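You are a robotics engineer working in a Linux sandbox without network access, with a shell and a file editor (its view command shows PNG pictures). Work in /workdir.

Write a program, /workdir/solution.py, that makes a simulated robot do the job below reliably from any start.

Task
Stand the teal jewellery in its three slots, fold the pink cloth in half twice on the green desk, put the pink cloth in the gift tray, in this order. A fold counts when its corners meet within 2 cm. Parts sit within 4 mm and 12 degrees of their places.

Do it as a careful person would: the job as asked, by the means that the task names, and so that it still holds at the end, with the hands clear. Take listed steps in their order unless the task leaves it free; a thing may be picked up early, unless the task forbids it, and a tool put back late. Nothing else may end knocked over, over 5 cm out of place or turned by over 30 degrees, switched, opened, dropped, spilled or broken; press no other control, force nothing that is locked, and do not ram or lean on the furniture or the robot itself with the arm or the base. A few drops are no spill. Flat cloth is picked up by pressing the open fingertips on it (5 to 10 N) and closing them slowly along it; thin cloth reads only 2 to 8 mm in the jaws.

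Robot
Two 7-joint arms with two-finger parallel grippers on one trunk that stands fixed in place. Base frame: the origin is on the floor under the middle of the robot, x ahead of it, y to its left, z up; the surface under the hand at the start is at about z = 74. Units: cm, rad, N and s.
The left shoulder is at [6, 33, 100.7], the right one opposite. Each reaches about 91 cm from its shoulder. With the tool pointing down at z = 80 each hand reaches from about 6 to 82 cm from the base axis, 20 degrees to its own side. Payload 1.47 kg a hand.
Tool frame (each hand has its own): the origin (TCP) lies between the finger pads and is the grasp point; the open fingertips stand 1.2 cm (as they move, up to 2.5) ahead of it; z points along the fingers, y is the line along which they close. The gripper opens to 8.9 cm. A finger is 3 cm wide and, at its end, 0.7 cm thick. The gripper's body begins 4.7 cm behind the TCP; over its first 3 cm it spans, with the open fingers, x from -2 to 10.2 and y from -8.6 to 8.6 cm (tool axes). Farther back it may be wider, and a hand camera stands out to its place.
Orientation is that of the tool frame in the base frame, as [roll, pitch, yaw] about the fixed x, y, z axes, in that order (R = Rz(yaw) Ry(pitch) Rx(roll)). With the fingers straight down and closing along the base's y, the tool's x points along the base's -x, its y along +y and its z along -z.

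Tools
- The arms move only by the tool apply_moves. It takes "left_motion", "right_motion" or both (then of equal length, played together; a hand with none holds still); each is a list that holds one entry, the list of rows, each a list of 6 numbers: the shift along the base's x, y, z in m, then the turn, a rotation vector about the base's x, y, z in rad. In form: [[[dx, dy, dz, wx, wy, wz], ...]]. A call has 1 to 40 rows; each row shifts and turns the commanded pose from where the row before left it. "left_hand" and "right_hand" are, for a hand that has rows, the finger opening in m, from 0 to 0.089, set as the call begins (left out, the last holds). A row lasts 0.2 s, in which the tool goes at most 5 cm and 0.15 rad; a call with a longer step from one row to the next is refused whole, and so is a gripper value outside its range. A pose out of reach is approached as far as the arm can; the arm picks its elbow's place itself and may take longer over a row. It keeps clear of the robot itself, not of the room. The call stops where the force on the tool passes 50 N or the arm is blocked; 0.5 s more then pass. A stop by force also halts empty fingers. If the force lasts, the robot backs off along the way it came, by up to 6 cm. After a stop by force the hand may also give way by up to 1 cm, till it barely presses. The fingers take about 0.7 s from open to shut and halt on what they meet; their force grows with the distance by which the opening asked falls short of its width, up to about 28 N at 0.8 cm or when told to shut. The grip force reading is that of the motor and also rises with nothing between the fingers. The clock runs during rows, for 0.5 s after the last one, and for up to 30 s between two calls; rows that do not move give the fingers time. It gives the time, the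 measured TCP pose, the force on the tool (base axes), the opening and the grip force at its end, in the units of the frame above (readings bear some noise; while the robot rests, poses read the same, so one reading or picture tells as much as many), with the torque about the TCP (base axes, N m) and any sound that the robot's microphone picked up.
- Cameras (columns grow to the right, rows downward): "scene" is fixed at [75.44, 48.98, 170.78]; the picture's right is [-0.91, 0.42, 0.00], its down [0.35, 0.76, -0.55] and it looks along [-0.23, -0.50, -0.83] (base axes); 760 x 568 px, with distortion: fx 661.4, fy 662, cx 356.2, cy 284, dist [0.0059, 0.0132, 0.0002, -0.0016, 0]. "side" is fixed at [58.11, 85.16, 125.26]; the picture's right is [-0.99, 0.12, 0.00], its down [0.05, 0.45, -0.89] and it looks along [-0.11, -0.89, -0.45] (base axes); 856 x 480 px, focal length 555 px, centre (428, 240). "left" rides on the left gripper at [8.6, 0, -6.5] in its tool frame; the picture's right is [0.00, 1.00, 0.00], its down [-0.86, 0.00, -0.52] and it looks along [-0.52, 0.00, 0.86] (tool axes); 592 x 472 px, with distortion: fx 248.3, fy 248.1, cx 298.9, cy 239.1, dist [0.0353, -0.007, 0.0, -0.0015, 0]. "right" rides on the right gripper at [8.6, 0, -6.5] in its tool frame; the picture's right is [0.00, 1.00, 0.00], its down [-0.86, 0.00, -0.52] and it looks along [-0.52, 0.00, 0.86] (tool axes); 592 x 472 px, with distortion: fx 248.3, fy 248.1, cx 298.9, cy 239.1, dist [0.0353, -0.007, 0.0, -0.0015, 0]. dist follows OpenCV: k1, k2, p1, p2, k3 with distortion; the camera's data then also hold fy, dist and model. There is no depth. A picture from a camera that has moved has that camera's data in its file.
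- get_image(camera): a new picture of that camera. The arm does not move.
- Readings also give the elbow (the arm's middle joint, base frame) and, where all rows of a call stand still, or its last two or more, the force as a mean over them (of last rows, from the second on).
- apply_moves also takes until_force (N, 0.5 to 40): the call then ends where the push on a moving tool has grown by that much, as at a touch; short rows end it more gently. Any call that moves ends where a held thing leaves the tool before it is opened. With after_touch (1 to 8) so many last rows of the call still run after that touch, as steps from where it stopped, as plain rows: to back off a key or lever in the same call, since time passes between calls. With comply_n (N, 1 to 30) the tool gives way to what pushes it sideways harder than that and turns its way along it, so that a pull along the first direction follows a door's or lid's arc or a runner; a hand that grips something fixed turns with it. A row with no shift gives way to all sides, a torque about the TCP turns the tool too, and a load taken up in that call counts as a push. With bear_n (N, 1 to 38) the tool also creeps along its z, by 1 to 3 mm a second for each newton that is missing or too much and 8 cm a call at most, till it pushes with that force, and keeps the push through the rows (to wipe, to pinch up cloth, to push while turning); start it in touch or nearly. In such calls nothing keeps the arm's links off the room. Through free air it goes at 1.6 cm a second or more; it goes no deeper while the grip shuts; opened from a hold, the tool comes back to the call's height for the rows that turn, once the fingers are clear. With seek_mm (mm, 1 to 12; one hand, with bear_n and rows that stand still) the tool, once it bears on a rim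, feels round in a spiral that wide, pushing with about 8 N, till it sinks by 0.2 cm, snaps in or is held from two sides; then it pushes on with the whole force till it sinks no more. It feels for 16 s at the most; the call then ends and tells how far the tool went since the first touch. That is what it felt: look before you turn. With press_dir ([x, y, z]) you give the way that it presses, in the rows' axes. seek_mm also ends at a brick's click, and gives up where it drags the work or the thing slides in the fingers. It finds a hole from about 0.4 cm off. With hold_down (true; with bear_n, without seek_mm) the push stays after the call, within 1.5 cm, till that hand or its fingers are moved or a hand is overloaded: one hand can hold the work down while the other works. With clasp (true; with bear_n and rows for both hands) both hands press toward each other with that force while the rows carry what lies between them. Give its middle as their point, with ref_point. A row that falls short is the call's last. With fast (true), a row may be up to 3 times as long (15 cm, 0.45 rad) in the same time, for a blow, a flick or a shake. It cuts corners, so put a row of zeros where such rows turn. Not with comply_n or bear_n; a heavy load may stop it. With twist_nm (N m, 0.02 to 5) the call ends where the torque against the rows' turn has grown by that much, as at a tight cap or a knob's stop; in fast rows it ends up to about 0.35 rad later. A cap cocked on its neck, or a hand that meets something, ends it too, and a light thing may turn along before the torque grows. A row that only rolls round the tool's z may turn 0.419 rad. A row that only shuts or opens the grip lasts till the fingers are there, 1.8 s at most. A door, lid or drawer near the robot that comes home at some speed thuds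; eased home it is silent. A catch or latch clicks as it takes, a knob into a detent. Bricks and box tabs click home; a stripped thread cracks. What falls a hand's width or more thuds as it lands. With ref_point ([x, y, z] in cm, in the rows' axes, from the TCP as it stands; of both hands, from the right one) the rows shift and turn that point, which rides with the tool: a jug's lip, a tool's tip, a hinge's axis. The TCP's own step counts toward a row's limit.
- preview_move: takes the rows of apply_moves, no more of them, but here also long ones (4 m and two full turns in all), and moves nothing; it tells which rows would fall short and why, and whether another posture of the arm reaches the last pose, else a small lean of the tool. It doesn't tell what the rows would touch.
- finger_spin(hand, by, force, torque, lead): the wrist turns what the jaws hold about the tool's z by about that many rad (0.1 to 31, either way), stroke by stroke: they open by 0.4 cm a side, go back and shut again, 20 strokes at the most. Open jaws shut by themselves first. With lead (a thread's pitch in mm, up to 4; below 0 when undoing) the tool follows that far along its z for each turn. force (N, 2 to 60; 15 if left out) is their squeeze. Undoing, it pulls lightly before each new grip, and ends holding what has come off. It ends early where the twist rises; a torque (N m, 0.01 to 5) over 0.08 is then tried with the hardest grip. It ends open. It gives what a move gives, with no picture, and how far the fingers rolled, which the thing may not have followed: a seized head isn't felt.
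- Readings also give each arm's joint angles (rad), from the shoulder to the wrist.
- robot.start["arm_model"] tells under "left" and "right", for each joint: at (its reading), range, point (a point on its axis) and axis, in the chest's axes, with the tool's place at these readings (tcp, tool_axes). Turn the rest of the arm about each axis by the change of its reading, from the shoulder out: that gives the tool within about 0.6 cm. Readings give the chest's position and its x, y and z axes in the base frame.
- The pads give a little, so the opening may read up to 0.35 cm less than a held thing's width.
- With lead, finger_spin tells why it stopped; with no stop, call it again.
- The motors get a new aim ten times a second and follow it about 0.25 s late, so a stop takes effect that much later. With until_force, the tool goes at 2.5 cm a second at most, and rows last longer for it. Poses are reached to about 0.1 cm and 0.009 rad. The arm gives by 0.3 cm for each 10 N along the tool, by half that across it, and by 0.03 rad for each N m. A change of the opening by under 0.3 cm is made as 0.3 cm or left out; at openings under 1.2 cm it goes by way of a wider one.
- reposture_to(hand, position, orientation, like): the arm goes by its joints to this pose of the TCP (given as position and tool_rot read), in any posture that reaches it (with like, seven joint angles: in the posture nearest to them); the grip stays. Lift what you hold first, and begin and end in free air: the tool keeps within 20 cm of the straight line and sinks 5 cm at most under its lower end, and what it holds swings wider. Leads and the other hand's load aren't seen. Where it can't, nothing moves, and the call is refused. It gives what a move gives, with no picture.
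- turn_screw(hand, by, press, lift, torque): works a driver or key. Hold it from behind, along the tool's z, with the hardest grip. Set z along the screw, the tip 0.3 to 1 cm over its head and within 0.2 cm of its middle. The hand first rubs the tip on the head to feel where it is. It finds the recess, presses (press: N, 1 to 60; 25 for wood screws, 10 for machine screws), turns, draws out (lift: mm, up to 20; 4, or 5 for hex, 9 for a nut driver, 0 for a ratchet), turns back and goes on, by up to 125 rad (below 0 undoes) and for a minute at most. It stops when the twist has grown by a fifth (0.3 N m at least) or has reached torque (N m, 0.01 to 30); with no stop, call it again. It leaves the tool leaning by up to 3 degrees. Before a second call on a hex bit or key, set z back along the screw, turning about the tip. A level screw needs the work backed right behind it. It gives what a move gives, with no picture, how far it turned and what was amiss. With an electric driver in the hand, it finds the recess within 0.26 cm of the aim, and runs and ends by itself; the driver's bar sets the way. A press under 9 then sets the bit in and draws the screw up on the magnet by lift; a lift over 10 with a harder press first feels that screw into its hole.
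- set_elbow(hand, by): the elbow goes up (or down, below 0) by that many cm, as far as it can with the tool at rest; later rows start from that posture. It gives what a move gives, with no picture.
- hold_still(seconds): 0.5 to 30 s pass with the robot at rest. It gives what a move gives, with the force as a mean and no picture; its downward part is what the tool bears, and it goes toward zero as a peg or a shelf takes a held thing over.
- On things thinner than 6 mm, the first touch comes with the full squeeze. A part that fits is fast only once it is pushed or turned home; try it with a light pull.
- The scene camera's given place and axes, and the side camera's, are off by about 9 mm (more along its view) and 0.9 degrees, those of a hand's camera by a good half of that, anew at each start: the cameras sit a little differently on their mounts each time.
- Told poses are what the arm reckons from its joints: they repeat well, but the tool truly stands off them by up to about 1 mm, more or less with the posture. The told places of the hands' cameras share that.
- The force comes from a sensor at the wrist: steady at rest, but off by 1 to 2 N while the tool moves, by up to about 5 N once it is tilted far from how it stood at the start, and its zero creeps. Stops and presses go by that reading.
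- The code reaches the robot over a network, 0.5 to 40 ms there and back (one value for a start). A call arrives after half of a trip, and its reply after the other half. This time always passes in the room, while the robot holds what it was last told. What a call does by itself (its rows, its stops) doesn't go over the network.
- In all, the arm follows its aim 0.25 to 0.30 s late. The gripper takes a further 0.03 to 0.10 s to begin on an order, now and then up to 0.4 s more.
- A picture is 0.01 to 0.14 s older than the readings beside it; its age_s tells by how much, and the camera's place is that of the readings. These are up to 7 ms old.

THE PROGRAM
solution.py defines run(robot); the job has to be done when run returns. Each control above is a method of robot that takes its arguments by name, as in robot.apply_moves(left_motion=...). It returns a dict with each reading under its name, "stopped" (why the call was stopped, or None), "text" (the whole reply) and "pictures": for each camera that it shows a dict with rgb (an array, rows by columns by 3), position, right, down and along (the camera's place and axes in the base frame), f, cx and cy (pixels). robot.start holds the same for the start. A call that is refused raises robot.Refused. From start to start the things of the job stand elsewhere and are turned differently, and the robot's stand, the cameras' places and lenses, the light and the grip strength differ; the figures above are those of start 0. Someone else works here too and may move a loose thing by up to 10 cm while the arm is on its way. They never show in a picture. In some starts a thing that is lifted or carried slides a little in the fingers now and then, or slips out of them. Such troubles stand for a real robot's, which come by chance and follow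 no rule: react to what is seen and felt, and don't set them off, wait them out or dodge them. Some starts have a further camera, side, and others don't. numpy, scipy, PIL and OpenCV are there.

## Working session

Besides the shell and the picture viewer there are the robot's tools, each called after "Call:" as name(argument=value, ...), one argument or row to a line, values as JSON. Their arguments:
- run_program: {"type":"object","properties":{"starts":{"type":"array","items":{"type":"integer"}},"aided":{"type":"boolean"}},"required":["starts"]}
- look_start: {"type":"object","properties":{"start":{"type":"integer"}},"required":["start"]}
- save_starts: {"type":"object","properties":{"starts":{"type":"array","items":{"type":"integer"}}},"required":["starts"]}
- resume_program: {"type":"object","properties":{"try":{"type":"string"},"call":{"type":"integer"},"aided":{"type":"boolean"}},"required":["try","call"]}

Start 0 reads:
clock: 0.0
left_position: [42.06, 19.39, 102.05]
left_tool_rot: [-3.141, 0.0, -3.14]
left_ft_force: [0.0, 0.0, 0.0]
left_torque: [0.0, 0.0, 0.0]
left_gripper_width: 8.89
left_gripper_force: 0.0
left_joint angles: [0.67, -0.325, -0.271, 2.203, -0.091, 1.255, -2.698]
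left_elbow: [3.31, 36.9, 130.08]
right_position: [40.24, -22.91, 105.95]
right_tool_rot: [-3.141, 0.0, -3.141]
right_ft_force: [0.0, 0.0, 0.0]
right_torque: [0.0, 0.0, 0.0]
right_gripper_width: 8.89
right_gripper_force: 0.1
right_joint angles: [1.34, -0.653, -0.773, 2.155, -0.44, 1.494, -2.424]
right_elbow: [6.21, -48.29, 126.3]
chest position: [0.0, -0.01, 100.73]
chest axes: [[1.0, 0.0004, 0.0], [-0.0004, 1.0, 0.0], [0.0, 0.0, 1.0]]
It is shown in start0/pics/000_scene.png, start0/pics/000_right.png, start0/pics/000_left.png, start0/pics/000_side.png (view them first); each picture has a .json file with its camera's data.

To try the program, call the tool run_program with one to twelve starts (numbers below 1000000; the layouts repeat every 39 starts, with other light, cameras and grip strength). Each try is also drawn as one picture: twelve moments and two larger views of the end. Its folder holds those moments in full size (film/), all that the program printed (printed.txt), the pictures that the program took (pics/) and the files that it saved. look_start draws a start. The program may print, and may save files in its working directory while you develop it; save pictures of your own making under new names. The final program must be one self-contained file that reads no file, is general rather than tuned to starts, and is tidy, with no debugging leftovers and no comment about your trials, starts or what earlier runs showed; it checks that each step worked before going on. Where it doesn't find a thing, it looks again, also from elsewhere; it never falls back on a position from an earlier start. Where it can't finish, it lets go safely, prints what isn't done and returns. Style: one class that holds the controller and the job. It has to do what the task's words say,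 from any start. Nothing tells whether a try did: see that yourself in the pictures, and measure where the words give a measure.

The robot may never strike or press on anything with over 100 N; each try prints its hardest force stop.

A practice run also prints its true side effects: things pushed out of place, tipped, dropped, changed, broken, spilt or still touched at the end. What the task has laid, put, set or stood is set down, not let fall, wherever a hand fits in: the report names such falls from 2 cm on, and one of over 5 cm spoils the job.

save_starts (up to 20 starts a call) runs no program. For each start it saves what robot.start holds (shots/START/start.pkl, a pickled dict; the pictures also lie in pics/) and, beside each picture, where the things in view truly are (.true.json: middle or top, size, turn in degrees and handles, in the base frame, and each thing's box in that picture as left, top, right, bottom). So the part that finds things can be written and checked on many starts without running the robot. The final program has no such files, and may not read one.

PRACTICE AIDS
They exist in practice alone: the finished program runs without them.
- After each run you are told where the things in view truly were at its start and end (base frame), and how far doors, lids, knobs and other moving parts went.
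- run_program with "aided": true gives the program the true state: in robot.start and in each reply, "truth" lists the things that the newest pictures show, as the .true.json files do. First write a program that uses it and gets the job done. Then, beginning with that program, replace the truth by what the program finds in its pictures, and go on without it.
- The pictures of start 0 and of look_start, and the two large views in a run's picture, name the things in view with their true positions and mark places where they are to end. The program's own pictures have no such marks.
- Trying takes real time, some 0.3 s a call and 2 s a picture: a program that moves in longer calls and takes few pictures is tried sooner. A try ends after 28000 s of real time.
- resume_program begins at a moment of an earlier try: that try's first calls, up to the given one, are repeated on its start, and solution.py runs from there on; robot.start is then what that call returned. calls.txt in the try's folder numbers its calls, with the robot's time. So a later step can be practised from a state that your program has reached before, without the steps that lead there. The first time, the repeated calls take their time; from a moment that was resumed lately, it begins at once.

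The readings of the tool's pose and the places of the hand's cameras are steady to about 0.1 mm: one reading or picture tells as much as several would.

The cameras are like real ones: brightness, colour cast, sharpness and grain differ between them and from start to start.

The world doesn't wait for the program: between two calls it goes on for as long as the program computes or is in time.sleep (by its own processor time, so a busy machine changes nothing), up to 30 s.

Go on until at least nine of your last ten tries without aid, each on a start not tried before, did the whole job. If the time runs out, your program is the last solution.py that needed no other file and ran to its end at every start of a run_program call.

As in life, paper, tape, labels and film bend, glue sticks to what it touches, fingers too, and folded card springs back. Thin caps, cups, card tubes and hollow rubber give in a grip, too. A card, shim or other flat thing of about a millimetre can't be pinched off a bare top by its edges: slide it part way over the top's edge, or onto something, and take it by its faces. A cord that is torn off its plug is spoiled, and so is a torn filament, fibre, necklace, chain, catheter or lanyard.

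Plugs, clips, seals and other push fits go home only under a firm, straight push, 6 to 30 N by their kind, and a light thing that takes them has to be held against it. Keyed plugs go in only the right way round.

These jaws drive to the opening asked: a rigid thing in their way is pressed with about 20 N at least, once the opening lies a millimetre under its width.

```bash
cd /workdir; ls -laR . | head -60; cat start0/pics/*.json | head -200; nproc; free -g; python3 -V
```

```text
.:
total 16
drwxr-xr-x  4 agent agent 4096 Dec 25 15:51 .
drwxr-xr-x 22 root  root  4096 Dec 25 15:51 ..
drwxr-xr-x  2 agent agent 4096 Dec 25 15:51 pics
drwxr-xr-x  3 agent agent 4096 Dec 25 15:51 start0

./pics:
total 8
drwxr-xr-x 2 agent agent 4096 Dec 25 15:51 .
drwxr-xr-x 4 agent agent 4096 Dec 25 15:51 ..

./start0:
total 12
drwxr-xr-x 3 agent agent 4096 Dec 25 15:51 .
drwxr-xr-x 4 agent agent 4096 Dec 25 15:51 ..
drwxr-xr-x 2 agent agent 4096 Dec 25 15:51 pics

./start0/pics:
total 1820
drwxr-xr-x 2 agent agent   4096 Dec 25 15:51 .
drwxr-xr-x 3 agent agent   4096 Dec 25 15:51 ..
-rw-r--r-- 1 agent agent    263 Jan  1  1970 000_left.json
-rw-r--r-- 1 agent agent 325860 Jan  1  1970 000_left.png
-rw-r--r-- 1 agent agent    268 Jan  1  1970 000_right.json
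-rw-r--r-- 1 agent agent 376278 Jan  1  1970 000_right.png
-rw-r--r-- 1 agent agent    272 Jan  1  1970 000_scene.json
-rw-r--r-- 1 agent agent 626702 Jan  1  1970 000_scene.png
-rw-r--r-- 1 agent agent    196 Jan  1  1970 000_side.json
-rw-r--r-- 1 agent agent 503146 Jan  1  1970 000_side.png
{"position": [33.39, 19.38, 108.5], "right": [-0.0029, 1.0, 0.002], "down": [0.856, 0.0015, 0.5169], "along": [0.5169, 0.0032, -0.856], "f": 248.3, "cx": 298.9, "cy": 239.1, "fy": 248.1, "dist": [0.0353, -0.007, 0.0, -0.0015, 0], "model": "radial", "age_s": 0.12}{"position": [31.63, -22.94, 112.43], "right": [-0.0017, 1.0, 0.002], "down": [0.8557, 0.0004, 0.5174], "along": [0.5174, 0.0026, -0.8557], "f": 248.3, "cx": 298.9, "cy": 239.1, "fy": 248.1, "dist": [0.0353, -0.007, 0.0, -0.0015, 0], "model": "radial", "age_s": 0.106}{"position": [75.44, 48.98, 170.78], "right": [-0.9097, 0.4154, 0.0], "down": [0.3458, 0.7574, -0.5538], "along": [-0.23, -0.5038, -0.8326], "f": 661.4, "cx": 356.2, "cy": 284.0, "fy": 662.0, "dist": [0.0059, 0.0132, 0.0002, -0.0016, 0], "model": "radial", "age_s": 0.113}{"position": [58.11, 85.16, 125.26], "right": [-0.9927, 0.1208, 0.0], "down": [0.0543, 0.4464, -0.8932], "along": [-0.1079, -0.8867, -0.4497], "f": 555.3, "cx": 428.0, "cy": 240.0, "age_s": 0.116}2
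               total        used        free      shared  buff/cache   available
Mem:               3           0           3           0           0           3
Swap:              0           0           0
Python 3.13.15
```

View /workdir/start0/pics/000_scene.png

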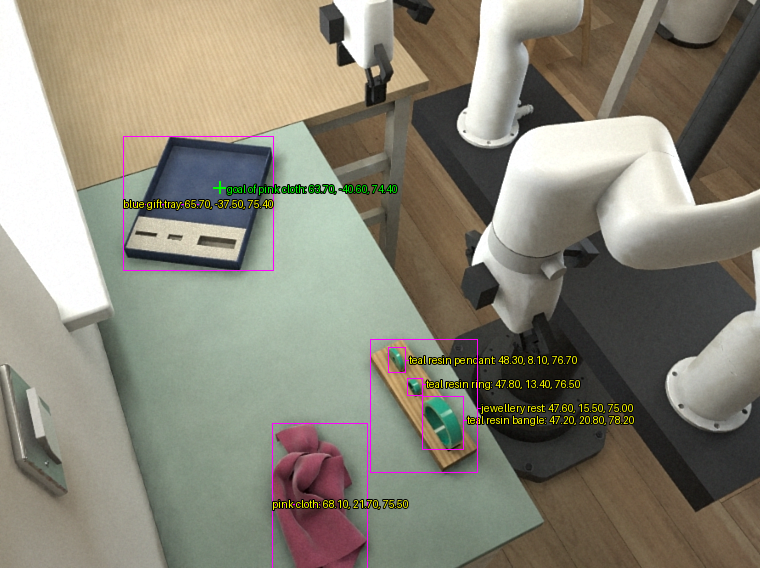

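View /workdir/start0/pics/000_right.png

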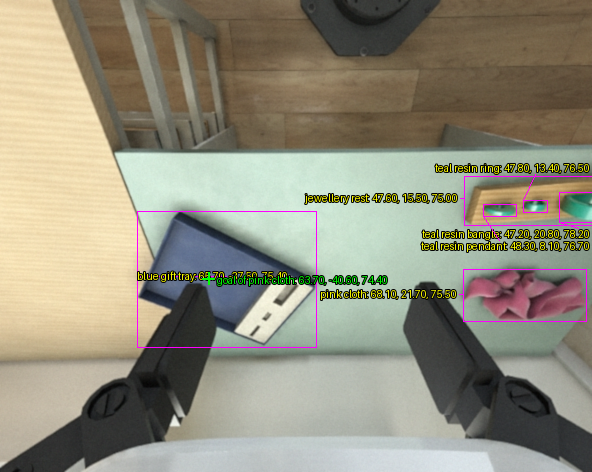

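View /workdir/start0/pics/000_left.png

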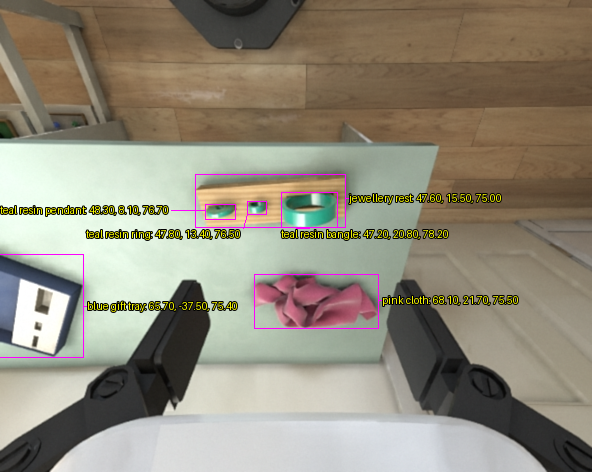

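View /workdir/start0/pics/000_side.png

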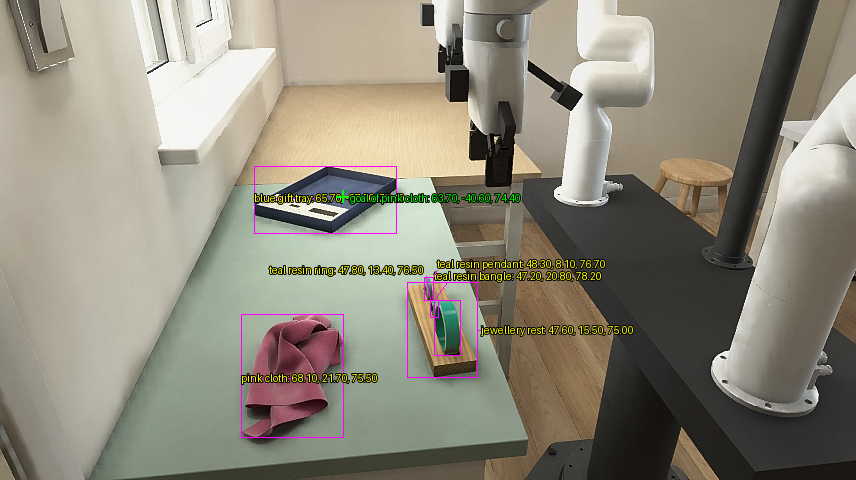

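Call:
save_starts(
  starts=[0,1,2,3,4,5,6,7,8,9,10,11,12,13,14,15,16,17,18,19],
)

```text
shots/0: start.pkl, pics/000_scene.true.json, pics/000_right.true.json, pics/000_left.true.json, pics/000_side.true.json
shots/1: start.pkl, pics/000_scene.true.json, pics/000_right.true.json, pics/000_left.true.json, pics/000_side.true.json
shots/2: start.pkl, pics/000_scene.true.json, pics/000_right.true.json, pics/000_left.true.json, pics/000_side.true.json
shots/3: start.pkl, pics/000_scene.true.json, pics/000_right.true.json, pics/000_left.true.json, pics/000_side.true.json
shots/4: start.pkl, pics/000_scene.true.json, pics/000_right.true.json, pics/000_left.true.json, pics/000_side.true.json
shots/5: start.pkl, pics/000_scene.true.json, pics/000_right.true.json, pics/000_left.true.json, pics/000_side.true.json
shots/6: start.pkl, pics/000_scene.true.json, pics/000_right.true.json, pics/000_left.true.json, pics/000_side.true.json
shots/7: start.pkl, pics/000_scene.true.json, pics/000_right.true.json, pics/000_left.true.json, pics/000_side.true.json
shots/8: start.pkl, pics/000_scene.true.json, pics/000_right.true.json, pics/000_left.true.json, pics/000_side.true.json
shots/9: start.pkl, pics/000_scene.true.json, pics/000_right.true.json, pics/000_left.true.json, pics/000_side.true.json
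shots/10: start.pkl, pics/000_scene.true.json, pics/000_right.true.json, pics/000_left.true.json, pics/000_side.true.json
shots/11: start.pkl, pics/000_scene.true.json, pics/000_right.true.json, pics/000_left.true.json, pics/000_side.true.json
shots/12: start.pkl, pics/000_scene.true.json, pics/000_right.true.json, pics/000_left.true.json, pics/000_side.true.json
shots/13: start.pkl, pics/000_scene.true.json, pics/000_right.true.json, pics/000_left.true.json, pics/000_side.true.json
shots/14: start.pkl, pics/000_scene.true.json, pics/000_right.true.json, pics/000_left.true.json, pics/000_side.true.json
shots/15: start.pkl, pics/000_scene.true.json, pics/000_right.true.json, pics/000_left.true.json, pics/000_side.true.json
shots/16: start.pkl, pics/000_scene.true.json, pics/000_right.true.json, pics/000_left.true.json, pics/000_side.true.json
shots/17: start.pkl, pics/000_scene.true.json, pics/000_right.true.json, pics/000_left.true.json, pics/000_side.true.json
shots/18: start.pkl, pics/000_scene.true.json, pics/000_right.true.json, pics/000_left.true.json, pics/000_side.true.json
shots/19: start.pkl, pics/000_scene.true.json, pics/000_right.true.json, pics/000_left.true.json, pics/000_side.true.json
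```

Call:
save_starts(
  starts=[20,21,22,23,24,25,26,27,28,29,30,31,32,33,34,35,36,37,38,39],
)

```text
shots/20: start.pkl, pics/000_scene.true.json, pics/000_right.true.json, pics/000_left.true.json, pics/000_side.true.json
shots/21: start.pkl, pics/000_scene.true.json, pics/000_right.true.json, pics/000_left.true.json, pics/000_side.true.json
shots/22: start.pkl, pics/000_scene.true.json, pics/000_right.true.json, pics/000_left.true.json, pics/000_side.true.json
shots/23: start.pkl, pics/000_scene.true.json, pics/000_right.true.json, pics/000_left.true.json, pics/000_side.true.json
shots/24: start.pkl, pics/000_scene.true.json, pics/000_right.true.json, pics/000_left.true.json, pics/000_side.true.json
shots/25: start.pkl, pics/000_scene.true.json, pics/000_right.true.json, pics/000_left.true.json, pics/000_side.true.json
shots/26: start.pkl, pics/000_scene.true.json, pics/000_right.true.json, pics/000_left.true.json, pics/000_side.true.json
shots/27: start.pkl, pics/000_scene.true.json, pics/000_right.true.json, pics/000_left.true.json, pics/000_side.true.json
shots/28: start.pkl, pics/000_scene.true.json, pics/000_right.true.json, pics/000_left.true.json, pics/000_side.true.json
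shots/29: start.pkl, pics/000_scene.true.json, pics/000_right.true.json, pics/000_left.true.json, pics/000_side.true.json
shots/30: start.pkl, pics/000_scene.true.json, pics/000_right.true.json, pics/000_left.true.json, pics/000_side.true.json
shots/31: start.pkl, pics/000_scene.true.json, pics/000_right.true.json, pics/000_left.true.json, pics/000_side.true.json
shots/32: start.pkl, pics/000_scene.true.json, pics/000_right.true.json, pics/000_left.true.json, pics/000_side.true.json
shots/33: start.pkl, pics/000_scene.true.json, pics/000_right.true.json, pics/000_left.true.json, pics/000_side.true.json
shots/34: start.pkl, pics/000_scene.true.json, pics/000_right.true.json, pics/000_left.true.json, pics/000_side.true.json
shots/35: start.pkl, pics/000_scene.true.json, pics/000_right.true.json, pics/000_left.true.json, pics/000_side.true.json
shots/36: start.pkl, pics/000_scene.true.json, pics/000_right.true.json, pics/000_left.true.json, pics/000_side.true.json
shots/37: start.pkl, pics/000_scene.true.json, pics/000_right.true.json, pics/000_left.true.json, pics/000_side.true.json
shots/38: start.pkl, pics/000_scene.true.json, pics/000_right.true.json, pics/000_left.true.json, pics/000_side.true.json
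shots/39: start.pkl, pics/000_scene.true.json, pics/000_right.true.json, pics/000_left.true.json, pics/000_side.true.json
```

```bash
cd /workdir; ls shots/0 shots/0/pics; cat shots/0/pics/000_scene.true.json; echo; python3 -c "
import pickle
d=pickle.load(open('shots/0/start.pkl','rb'))
for k,v in d.items():
    if k=='pictures':
        for c,p in v.items(): print(c,{kk:(vv if kk!='rgb' else vv.shape) for kk,vv in p.items()})
    else: print(k,':',v)
"; pip list 2>/dev/null
```

```text
shots/0:
pics
start.pkl

shots/0/pics:
000_left.json
000_left.png
000_left.true.json
000_right.json
000_right.png
000_right.true.json
000_scene.json
000_scene.png
000_scene.true.json
000_side.json
000_side.png
000_side.true.json
{"time_s": 0.0, "things": [{"name": "blue gift tray", "centre": [65.7, -37.5, 75.4], "size": [20.6, 28.0, 2.8], "yaw": -33.0, "tilt": 0, "foot_top_z": [74.0, 76.8], "box": [123, 136, 273, 270]}, {"name": "teal resin bangle", "centre": [47.2, 20.8, 78.2], "size": [7.6, 7.6, 2.0], "yaw": 95.0, "tilt": 90, "foot_top_z": [74.1, 82.3], "box": [422, 396, 463, 449]}, {"name": "teal resin ring", "centre": [47.8, 13.4, 76.5], "size": [2.6, 2.6, 1.0], "yaw": 95.0, "tilt": 90, "foot_top_z": [75.1, 77.9], "box": [407, 378, 422, 395]}, {"name": "teal resin pendant", "centre": [48.3, 8.1, 76.7], "size": [4.0, 4.0, 0.7], "yaw": 95.0, "tilt": 90, "foot_top_z": [74.6, 78.8], "box": [388, 347, 405, 372]}, {"name": "pink cloth", "centre": [68.1, 21.7, 75.5], "corners": [[64.6, 11.2, 74.7], [69.9, 10.8, 74.9], [74.2, 33.5, 74.4], [63.9, 30.3, 74.5]], "top_z": 79.7, "own_corners": [[70.0, 11.8, 74.1], [63.8, 19.8, 74.2], [74.2, 33.5, 74.4], [70.9, 28.4, 74.6]], "lies_open": 0.25, "box": [272, 423, 367, 587]}, {"name": "green desk", "top": [64.9, -6.2, 74.0], "size": [87.4, 48.0], "yaw":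 -90.0}, {"name": "gift tray", "top": [63.7, -40.6, 74.4], "size": [19.8, 19.8], "yaw": -33.0}, {"name": "jewellery rest", "centre": [47.6, 15.5, 75.0], "size": [21.0, 6.0, 2.0], "yaw": -85.0, "tilt": 0, "foot_top_z": [74.0, 76.0], "box": [370, 339, 477, 472]}]}
stopped : None
text : clock: 0.0
left_position: [42.06, 19.39, 102.05]
left_tool_rot: [-3.141, 0.0, -3.14]
left_ft_force: [0.0, 0.0, 0.0]
left_torque: [0.0, 0.0, 0.0]
left_gripper_width: 8.89
left_gripper_force: 0.0
left_joint angles: [0.67, -0.325, -0.271, 2.203, -0.091, 1.255, -2.698]
left_elbow: [3.31, 36.9, 130.08]
right_position: [40.24, -22.91, 105.95]
right_tool_rot: [-3.141, 0.0, -3.141]
right_ft_force: [0.0, 0.0, 0.0]
right_torque: [0.0, 0.0, 0.0]
right_gripper_width: 8.89
right_gripper_force: 0.1
right_joint angles: [1.34, -0.653, -0.773, 2.155, -0.44, 1.494, -2.424]
right_elbow: [6.21, -48.29, 126.3]
chest position: [0.0, -0.01, 100.73]
chest axes: [[1.0, 0.0004, 0.0], [-0.0004, 1.0, 0.0], [0.0, 0.0, 1.0]]
clock : 0.0
left_position : [42.06, 19.39, 102.05]
left_tool_rot : [-3.141, 0.0, -3.14]
left_ft_force : [0.0, 0.0, 0.0]
left_torque : [0.0, 0.0, 0.0]
left_gripper_width : 8.89
left_gripper_force : 0.0
left_joint angles : [0.67, -0.325, -0.271, 2.203, -0.091, 1.255, -2.698]
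left_elbow : [3.31, 36.9, 130.08]
right_position : [40.24, -22.91, 105.95]
right_tool_rot : [-3.141, 0.0, -3.141]
right_ft_force : [0.0, 0.0, 0.0]
right_torque : [0.0, 0.0, 0.0]
right_gripper_width : 8.89
right_gripper_force : 0.1
right_joint angles : [1.34, -0.653, -0.773, 2.155, -0.44, 1.494, -2.424]
right_elbow : [6.21, -48.29, 126.3]
chest position : [0.0, -0.01, 100.73]
chest axes : [[1.0, 0.0004, 0.0], [-0.0004, 1.0, 0.0], [0.0, 0.0, 1.0]]
scene {'position': array([ 75.44,  48.98, 170.78]), 'right': array([-0.9097,  0.4154,  0.    ]), 'down': array([ 0.3458,  0.7574, -0.5538]), 'along': array([-0.23  , -0.5038, -0.8326]), 'f': 661.4, 'cx': 356.2, 'cy': 284.0, 'fy': 662.0, 'dist': array([ 0.0059,  0.0132,  0.0002, -0.0016,  0.    ]), 'model': 'radial', 'age_s': 0.113, 'rgb': (568, 760, 3)}
right {'position': array([ 31.63, -22.94, 112.43]), 'right': array([-0.0017,  1.    ,  0.002 ]), 'down': array([8.557e-01, 4.000e-04, 5.174e-01]), 'along': array([ 0.5174,  0.0026, -0.8557]), 'f': 248.3, 'cx': 298.9, 'cy': 239.1, 'fy': 248.1, 'dist': array([ 0.0353, -0.007 ,  0.    , -0.0015,  0.    ]), 'model': 'radial', 'age_s': 0.106, 'rgb': (472, 592, 3)}
left {'position': array([ 33.39,  19.38, 108.5 ]), 'right': array([-0.0029,  1.    ,  0.002 ]), 'down': array([0.856 , 0.0015, 0.5169]), 'along': array([ 0.5169,  0.0032, -0.856 ]), 'f': 248.3, 'cx': 298.9, 'cy': 239.1, 'fy': 248.1, 'dist': array([ 0.0353, -0.007 ,  0.    , -0.0015,  0.    ]), 'model': 'radial', 'age_s': 0.12, 'rgb': (472, 592, 3)}
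side {'position': array([ 58.11,  85.16, 125.26]), 'right': array([-0.9927,  0.1208,  0.    ]), 'down': array([ 0.0543,  0.4464, -0.8932]), 'along': array([-0.1079, -0.8867, -0.4497]), 'f': 555.3, 'cx': 428.0, 'cy': 240.0, 'age_s': 0.116, 'rgb': (480, 856, 3)}
arm_model : {'left': {'at': [0.67038, -0.32515, -0.27053, 2.20295, -0.09006, 1.25419, -2.69863], 'range': [[-3.05433, 3.05433], [-2.02458, 2.05949], [-3.05433, 3.05433], [-0.05236, 3.15905], [-3.05433, 3.05433], [-1.65806, 3.10669], [-3.05433, 3.05433]], 'point': [[6.0, 33.0, 0.0], [6.0, 33.0, 0.0], [-1.34, 38.82, 27.76], [3.29, 36.94, 29.38], [35.19, 22.63, 26.04], [35.19, 22.63, 26.04], [42.06, 19.39, 16.34]], 'axis': [[0.0, 0.0, -1.0], [0.6213, 0.7836, 0.0], [0.2504, -0.1985, -0.9476], [0.4002, 0.9124, -0.0854], [-0.8591, 0.406, 0.3116], [0.4273, 0.9041, 0.0002], [0.0002, -0.0003, 1.0]], 'slides': [False, False, False, False, False, False, False], 'tcp': [42.05, 19.39, 1.36], 'tool_axes': [[-1.0, -0.0014, 0.0002], [-0.0014, 1.0, 0.0003], [-0.0002, 0.0003, -1.0]]}, 'right': {'at': [1.34129, -0.65275, -0.77318, 2.15583, -0.4393, 1.49383, -2.42444], 'range': [[-3.05433, 3.05433], [-2.02458, 2.05949], [-3.05433, 3.05433], [-0.05236, 3.15905], [-3.05433, 3.05433], [-1.65806, 3.10669], [-3.05433, 3.05433]], 'point': [[6.0, -33.0, 0.0], [6.0, -33.0, 0.0], [1.95, -50.33, 23.28], [6.2, -48.26, 25.56], [34.5, -27.93, 29.94], [34.5, -27.93, 29.94], [40.23, -22.93, 20.24]], 'axis': [[0.0, 0.0, 1.0], [-0.9738, 0.2275, 0.0], [-0.1382, -0.5914, 0.7945], [-0.5706, 0.7032, 0.4242], [0.7512, 0.6557, -0.0764], [-0.6576, 0.7534, 0.0001], [0.0004, 0.0004, -1.0]], 'slides': [False, False, False, False, False, False, False], 'tcp': [40.24, -22.92, 5.26], 'tool_axes': [[-1.0, -0.0004, -0.0004], [-0.0004, 1.0, 0.0004], [0.0004, 0.0004,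 -1.0]]}}
```

```bash
cd /workdir; mkdir -p dev view; cat > dev/montage.py <<'E'
import pickle,sys,numpy as np,cv2
def mont(ims,cols,scale=1.0,labels=None):
    h=max(i.shape[0] for i in ims); w=max(i.shape[1] for i in ims)
    rows=(len(ims)+cols-1)//cols
    M=np.zeros((rows*h,cols*w,3),np.uint8)
    for k,i in enumerate(ims):
        i=i.copy()
        if labels: cv2.putText(i,str(labels[k]),(5,28),0,0.9,(255,255,0),2)
        M[k//cols*h:k//cols*h+i.shape[0],k%cols*w:k%cols*w+i.shape[1]]=i
    return cv2.resize(M,None,fx=scale,fy=scale,interpolation=cv2.INTER_AREA)
def save(p,im): cv2.imwrite(p,im[...,::-1])
if __name__=='__main__':
    for a in range(0,39,13):
        ims=[pickle.load(open(f'shots/{s}/start.pkl','rb'))['pictures']['scene']['rgb'] for s in range(a,a+13)]
        save(f'view/scene_{a}.png',mont(ims,4,0.6,list(range(a,a+13))))
E
python3 dev/montage.py; python3 - <<'E'
import json,glob,pickle,numpy as np
for s in range(40):
    T={}
    for f in glob.glob(f'shots/{s}/pics/*.true.json'):
        for t in json.load(open(f))['things']: T[t['name']]=t
    d=pickle.load(open(f'shots/{s}/start.pkl','rb'))
    print('==',s,list(d['pictures']),d['left_position'],d['right_position'],d['pictures']['scene']['position'],d['chest position'])
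    for n,t in T.items():
        print('   ',n,{k:v for k,v in t.items() if k not in('name','box','corners','foot_top_z')})
    if s>7: break
E
python3 -m pip list 2>/dev/null; python3 -c "import cv2,scipy,numpy;print(cv2.__version__,scipy.__version__,numpy.__version__)"; which gcc g++ cc clang
```

```text
== 0 ['scene', 'right', 'left', 'side'] [42.06, 19.39, 102.05] [40.24, -22.91, 105.95] [ 75.44  48.98 170.78] [0.0, -0.01, 100.73]
    blue gift tray {'centre': [65.7, -37.5, 75.4], 'size': [20.6, 28.0, 2.8], 'yaw': -33.0, 'tilt': 0}
    teal resin bangle {'centre': [47.2, 20.8, 78.2], 'size': [7.6, 7.6, 2.0], 'yaw': 95.0, 'tilt': 90}
    teal resin ring {'centre': [47.8, 13.4, 76.5], 'size': [2.6, 2.6, 1.0], 'yaw': 95.0, 'tilt': 90}
    teal resin pendant {'centre': [48.3, 8.1, 76.7], 'size': [4.0, 4.0, 0.7], 'yaw': 95.0, 'tilt': 90}
    pink cloth {'centre': [68.1, 21.7, 75.5], 'top_z': 79.7, 'own_corners': [[70.0, 11.8, 74.1], [63.8, 19.8, 74.2], [74.2, 33.5, 74.4], [70.9, 28.4, 74.6]], 'lies_open': 0.25}
    green desk {'top': [64.9, -6.2, 74.0], 'size': [87.4, 48.0], 'yaw': -90.0}
    gift tray {'top': [63.7, -40.6, 74.4], 'size': [19.8, 19.8], 'yaw': -33.0}
    jewellery rest {'centre': [47.6, 15.5, 75.0], 'size': [21.0, 6.0, 2.0], 'yaw': -85.0, 'tilt': 0}
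== 1 ['scene', 'right', 'left', 'side'] [43.85, 14.84, 104.13] [36.94, -12.9, 108.85] [ 46.67  45.48 173.8 ] [-0.0, -0.0, 100.7]
    blue gift tray {'centre': [66.0, -23.7, 75.4], 'size': [20.6, 28.0, 2.8], 'yaw': -151.0, 'tilt': 0}
    teal resin bangle {'centre': [55.3, 16.2, 78.2], 'size': [7.6, 7.6, 2.0], 'yaw': 66.0, 'tilt': 90}
    teal resin ring {'centre': [52.3, 9.4, 76.5], 'size': [2.6, 2.6, 1.0], 'yaw': 66.0, 'tilt': 90}
    teal resin pendant {'centre': [50.1, 4.6, 76.7], 'size': [4.0, 4.0, 0.7], 'yaw': 66.0, 'tilt': 90}
    pink cloth {'centre': [68.4, 13.4, 75.8], 'top_z': 80.7, 'own_corners': [[69.6, 4.0, 74.1], [63.6, 10.7, 74.1], [71.7, 24.5, 74.1], [71.1, 21.0, 76.0]], 'lies_open': 0.18}
    green desk {'top': [64.9, -11.2, 74.0], 'size': [87.4, 48.0], 'yaw': -90.0}
    gift tray {'top': [64.2, -20.5, 74.4], 'size': [19.8, 19.8], 'yaw': -151.0}
    jewellery rest {'centre': [53.2, 11.4, 75.0], 'size': [21.0, 6.0, 2.0], 'yaw': -114.0, 'tilt': 0}
== 2 ['scene', 'right', 'left', 'side'] [43.55, 15.8, 103.44] [41.21, -21.06, 109.15] [ 58.91  71.98 150.4 ] [-0.0, -0.0, 100.69]
    blue gift tray {'centre': [57.7, -38.3, 75.4], 'size': [20.6, 28.0, 2.8], 'yaw': 175.0, 'tilt': 0}
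    teal resin bangle {'centre': [45.1, 22.2, 78.2], 'size': [7.6, 7.6, 2.0], 'yaw': 100.0, 'tilt': 90}
    teal resin ring {'centre': [46.4, 14.9, 76.5], 'size': [2.6, 2.6, 1.0], 'yaw': 100.0, 'tilt': 90}
    teal resin pendant {'centre': [47.3, 9.6, 76.7], 'size': [4.0, 4.0, 0.7], 'yaw': 100.0, 'tilt': 90}
    pink cloth {'centre': [66.3, 12.3, 75.5], 'top_z': 79.1, 'own_corners': [[71.2, -0.1, 74.1], [62.2, 10.0, 74.1], [68.1, 24.8, 74.1], [63.2, 20.2, 77.0]], 'lies_open': 0.22}
    green desk {'top': [59.9, -6.2, 74.0], 'size': [87.4, 48.0], 'yaw': -90.0}
    gift tray {'top': [58.0, -34.6, 74.4], 'size': [19.8, 19.8], 'yaw': 175.0}
    jewellery rest {'centre': [46.0, 17.0, 75.0], 'size': [21.0, 6.0, 2.0], 'yaw': -80.0, 'tilt': 0}
== 3 ['scene', 'right', 'left', 'side'] [43.22, 16.52, 103.35] [40.17, -22.98, 107.47] [ 54.72 -94.09 149.73] [-0.0, 0.01, 100.69]
    blue gift tray {'centre': [50.3, -32.3, 75.4], 'size': [20.6, 28.0, 2.8], 'yaw': -14.0, 'tilt': 0}
    teal resin bangle {'centre': [37.0, 15.5, 78.2], 'size': [7.6, 7.6, 2.0], 'yaw': 96.0, 'tilt': 90}
    teal resin ring {'centre': [37.7, 8.1, 76.5], 'size': [2.6, 2.6, 1.0], 'yaw': 96.0, 'tilt': 90}
    teal resin pendant {'centre': [38.2, 2.8, 76.7], 'size': [4.0, 4.0, 0.7], 'yaw': 96.0, 'tilt': 90}
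    pink cloth {'centre': [61.0, 11.0, 75.7], 'top_z': 80.0, 'own_corners': [[67.9, 5.0, 74.1], [58.1, 7.6, 74.1], [59.4, 23.1, 75.2], [66.7, 21.3, 74.1]], 'lies_open': 0.27}
    green desk {'top': [54.9, -11.2, 74.0], 'size': [87.4, 48.0], 'yaw': -90.0}
    gift tray {'top': [49.5, -35.9, 74.4], 'size': [19.8, 19.8], 'yaw': -14.0}
    jewellery rest {'centre': [37.5, 10.3, 75.0], 'size': [21.0, 6.0, 2.0], 'yaw': -84.0, 'tilt': 0}
== 4 ['scene', 'right', 'left', 'side'] [37.39, 11.69, 109.09] [41.37, -20.79, 102.78] [ 63.34  58.03 157.34] [0.0, 0.01, 100.71]
    blue gift tray {'centre': [55.5, -31.8, 75.4], 'size': [20.6, 28.0, 2.8], 'yaw': 21.0, 'tilt': 0}
    teal resin bangle {'centre': [45.5, 17.4, 78.2], 'size': [7.6, 7.6, 2.0], 'yaw': 68.0, 'tilt': 90}
    teal resin ring {'centre': [42.8, 10.5, 76.5], 'size': [2.6, 2.6, 1.0], 'yaw': 68.0, 'tilt': 90}
    teal resin pendant {'centre': [40.8, 5.6, 76.7], 'size': [4.0, 4.0, 0.7], 'yaw': 68.0, 'tilt': 90}
    pink cloth {'centre': [55.7, 1.5, 75.6], 'top_z': 79.4, 'own_corners': [[64.1, -5.5, 74.1], [54.4, -3.6, 74.1], [54.0, 12.6, 74.1], [53.9, 10.9, 75.3]], 'lies_open': 0.2}
    green desk {'top': [54.9, -16.2, 74.0], 'size': [87.4, 48.0], 'yaw': -90.0}
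    gift tray {'top': [56.8, -35.2, 74.4], 'size': [19.8, 19.8], 'yaw': 21.0}
    jewellery rest {'centre': [43.6, 12.6, 75.0], 'size': [21.0, 6.0, 2.0], 'yaw': -112.0, 'tilt': 0}
== 5 ['scene', 'right', 'left', 'side'] [45.7, 7.31, 103.72] [41.53, -33.49, 108.04] [ 55.84  53.07 151.63] [-0.01, -0.02, 100.69]
    blue gift tray {'centre': [66.2, -60.1, 75.4], 'size': [20.6, 28.0, 2.8], 'yaw': 92.0, 'tilt': 0}
    teal resin bangle {'centre': [48.0, 9.7, 78.2], 'size': [7.6, 7.6, 2.0], 'yaw': 124.0, 'tilt': 90}
    teal resin ring {'centre': [52.2, 3.5, 76.5], 'size': [2.6, 2.6, 1.0], 'yaw': 124.0, 'tilt': 90}
    teal resin pendant {'centre': [55.1, -0.9, 76.7], 'size': [4.0, 4.0, 0.7], 'yaw': 124.0, 'tilt': 90}
    pink cloth {'centre': [70.9, 4.3, 76.0], 'top_z': 81.1, 'own_corners': [[71.6, -5.4, 74.1], [65.2, 2.2, 74.1], [75.2, 13.6, 74.1], [70.5, 11.5, 76.1]], 'lies_open': 0.19}
    green desk {'top': [64.9, -21.2, 74.0], 'size': [87.4, 48.0], 'yaw': -90.0}
    gift tray {'top': [69.9, -59.9, 74.4], 'size': [19.8, 19.8], 'yaw': 92.0}
    jewellery rest {'centre': [50.9, 5.3, 75.0], 'size': [21.0, 6.0, 2.0], 'yaw': -56.0, 'tilt': 0}
== 6 ['scene', 'right', 'left', 'side'] [44.81, 28.84, 108.49] [36.6, -14.02, 108.26] [ 31.24 -89.77 145.18] [0.01, 0.01, 100.71]
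    blue gift tray {'centre': [68.4, -20.3, 75.4], 'size': [20.6, 28.0, 2.8], 'yaw': 155.0, 'tilt': 0}
    teal resin bangle {'centre': [46.6, 26.5, 78.2], 'size': [7.6, 7.6, 2.0], 'yaw': 86.0, 'tilt': 90}
    teal resin ring {'centre': [46.0, 19.1, 76.5], 'size': [2.6, 2.6, 1.0], 'yaw': 86.0, 'tilt': 90}
    teal resin pendant {'centre': [45.6, 13.8, 76.7], 'size': [4.0, 4.0, 0.7], 'yaw': 86.0, 'tilt': 90}
    pink cloth {'centre': [73.1, 15.8, 75.5], 'top_z': 79.8, 'own_corners': [[75.1, 4.3, 74.1], [67.6, 14.1, 74.1], [78.5, 27.0, 74.1], [79.1, 24.7, 74.1]], 'lies_open': 0.26}
    green desk {'top': [64.9, -6.2, 74.0], 'size': [87.4, 48.0], 'yaw': -90.0}
    gift tray {'top': [69.9, -16.9, 74.4], 'size': [19.8, 19.8], 'yaw': 155.0}
    jewellery rest {'centre': [46.2, 21.3, 75.0], 'size': [21.0, 6.0, 2.0], 'yaw': -94.0, 'tilt': 0}
== 7 ['scene', 'right', 'left', 'side'] [39.36, 24.31, 105.51] [42.3, -18.75, 103.45] [ 70.95 -74.5  160.69] [-0.02, 0.01, 100.72]
    blue gift tray {'centre': [58.6, -27.6, 75.4], 'size': [20.6, 28.0, 2.8], 'yaw': 28.0, 'tilt': 0}
    teal resin bangle {'centre': [50.2, 25.0, 78.2], 'size': [7.6, 7.6, 2.0], 'yaw': 80.0, 'tilt': 90}
    teal resin ring {'centre': [48.9, 17.7, 76.5], 'size': [2.6, 2.6, 1.0], 'yaw': 80.0, 'tilt': 90}
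    teal resin pendant {'centre': [47.9, 12.5, 76.7], 'size': [4.0, 4.0, 0.7], 'yaw': 80.0, 'tilt': 90}
    pink cloth {'centre': [63.7, 19.6, 75.8], 'top_z': 80.7, 'own_corners': [[64.9, 10.0, 74.1], [57.8, 17.9, 74.3], [69.5, 28.0, 74.1], [66.7, 26.6, 76.7]], 'lies_open': 0.18}
    green desk {'top': [59.9, -6.2, 74.0], 'size': [87.4, 48.0], 'yaw': -90.0}
    gift tray {'top': [60.4, -30.9, 74.4], 'size': [19.8, 19.8], 'yaw': 28.0}
    jewellery rest {'centre': [49.2, 19.8, 75.0], 'size': [21.0, 6.0, 2.0], 'yaw': -100.0, 'tilt': 0}
== 8 ['scene', 'right', 'left', 'side'] [43.37, 16.26, 102.69] [43.65, -15.33, 106.78] [ 65.15  62.09 160.93] [0.01, -0.01, 100.73]
    blue gift tray {'centre': [60.4, -35.5, 75.4], 'size': [20.6, 28.0, 2.8], 'yaw': -46.0, 'tilt': 0}
    teal resin bangle {'centre': [50.8, 22.3, 78.2], 'size': [7.6, 7.6, 2.0], 'yaw': 76.0, 'tilt': 90}
    teal resin ring {'centre': [49.0, 15.1, 76.5], 'size': [2.6, 2.6, 1.0], 'yaw': 76.0, 'tilt': 90}
    teal resin pendant {'centre': [47.8, 9.9, 76.7], 'size': [4.0, 4.0, 0.7], 'yaw': 76.0, 'tilt': 90}
    pink cloth {'centre': [70.5, 16.6, 75.6], 'top_z': 80.2, 'own_corners': [[72.2, 6.8, 74.1], [64.8, 13.6, 74.2], [73.6, 27.8, 74.3], [76.4, 25.9, 74.1]], 'lies_open': 0.27}
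    green desk {'top': [59.9, -6.2, 74.0], 'size': [87.4, 48.0], 'yaw': -90.0}
    gift tray {'top': [57.7, -38.1, 74.4], 'size': [19.8, 19.8], 'yaw': -46.0}
    jewellery rest {'centre': [49.5, 17.2, 75.0], 'size': [21.0, 6.0, 2.0], 'yaw': -104.0, 'tilt': 0}
4.12.0 1.16.1 2.3.5which: no gcc in (/usr/local/sbin:/usr/local/bin:/usr/sbin:/usr/bin:/sbin:/bin)
which: no g++ in (/usr/local/sbin:/usr/local/bin:/usr/sbin:/usr/bin:/sbin:/bin)
which: no cc in (/usr/local/sbin:/usr/local/bin:/usr/sbin:/usr/bin:/sbin:/bin)
which: no clang in (/usr/local/sbin:/usr/local/bin:/usr/sbin:/usr/bin:/sbin:/bin)
```

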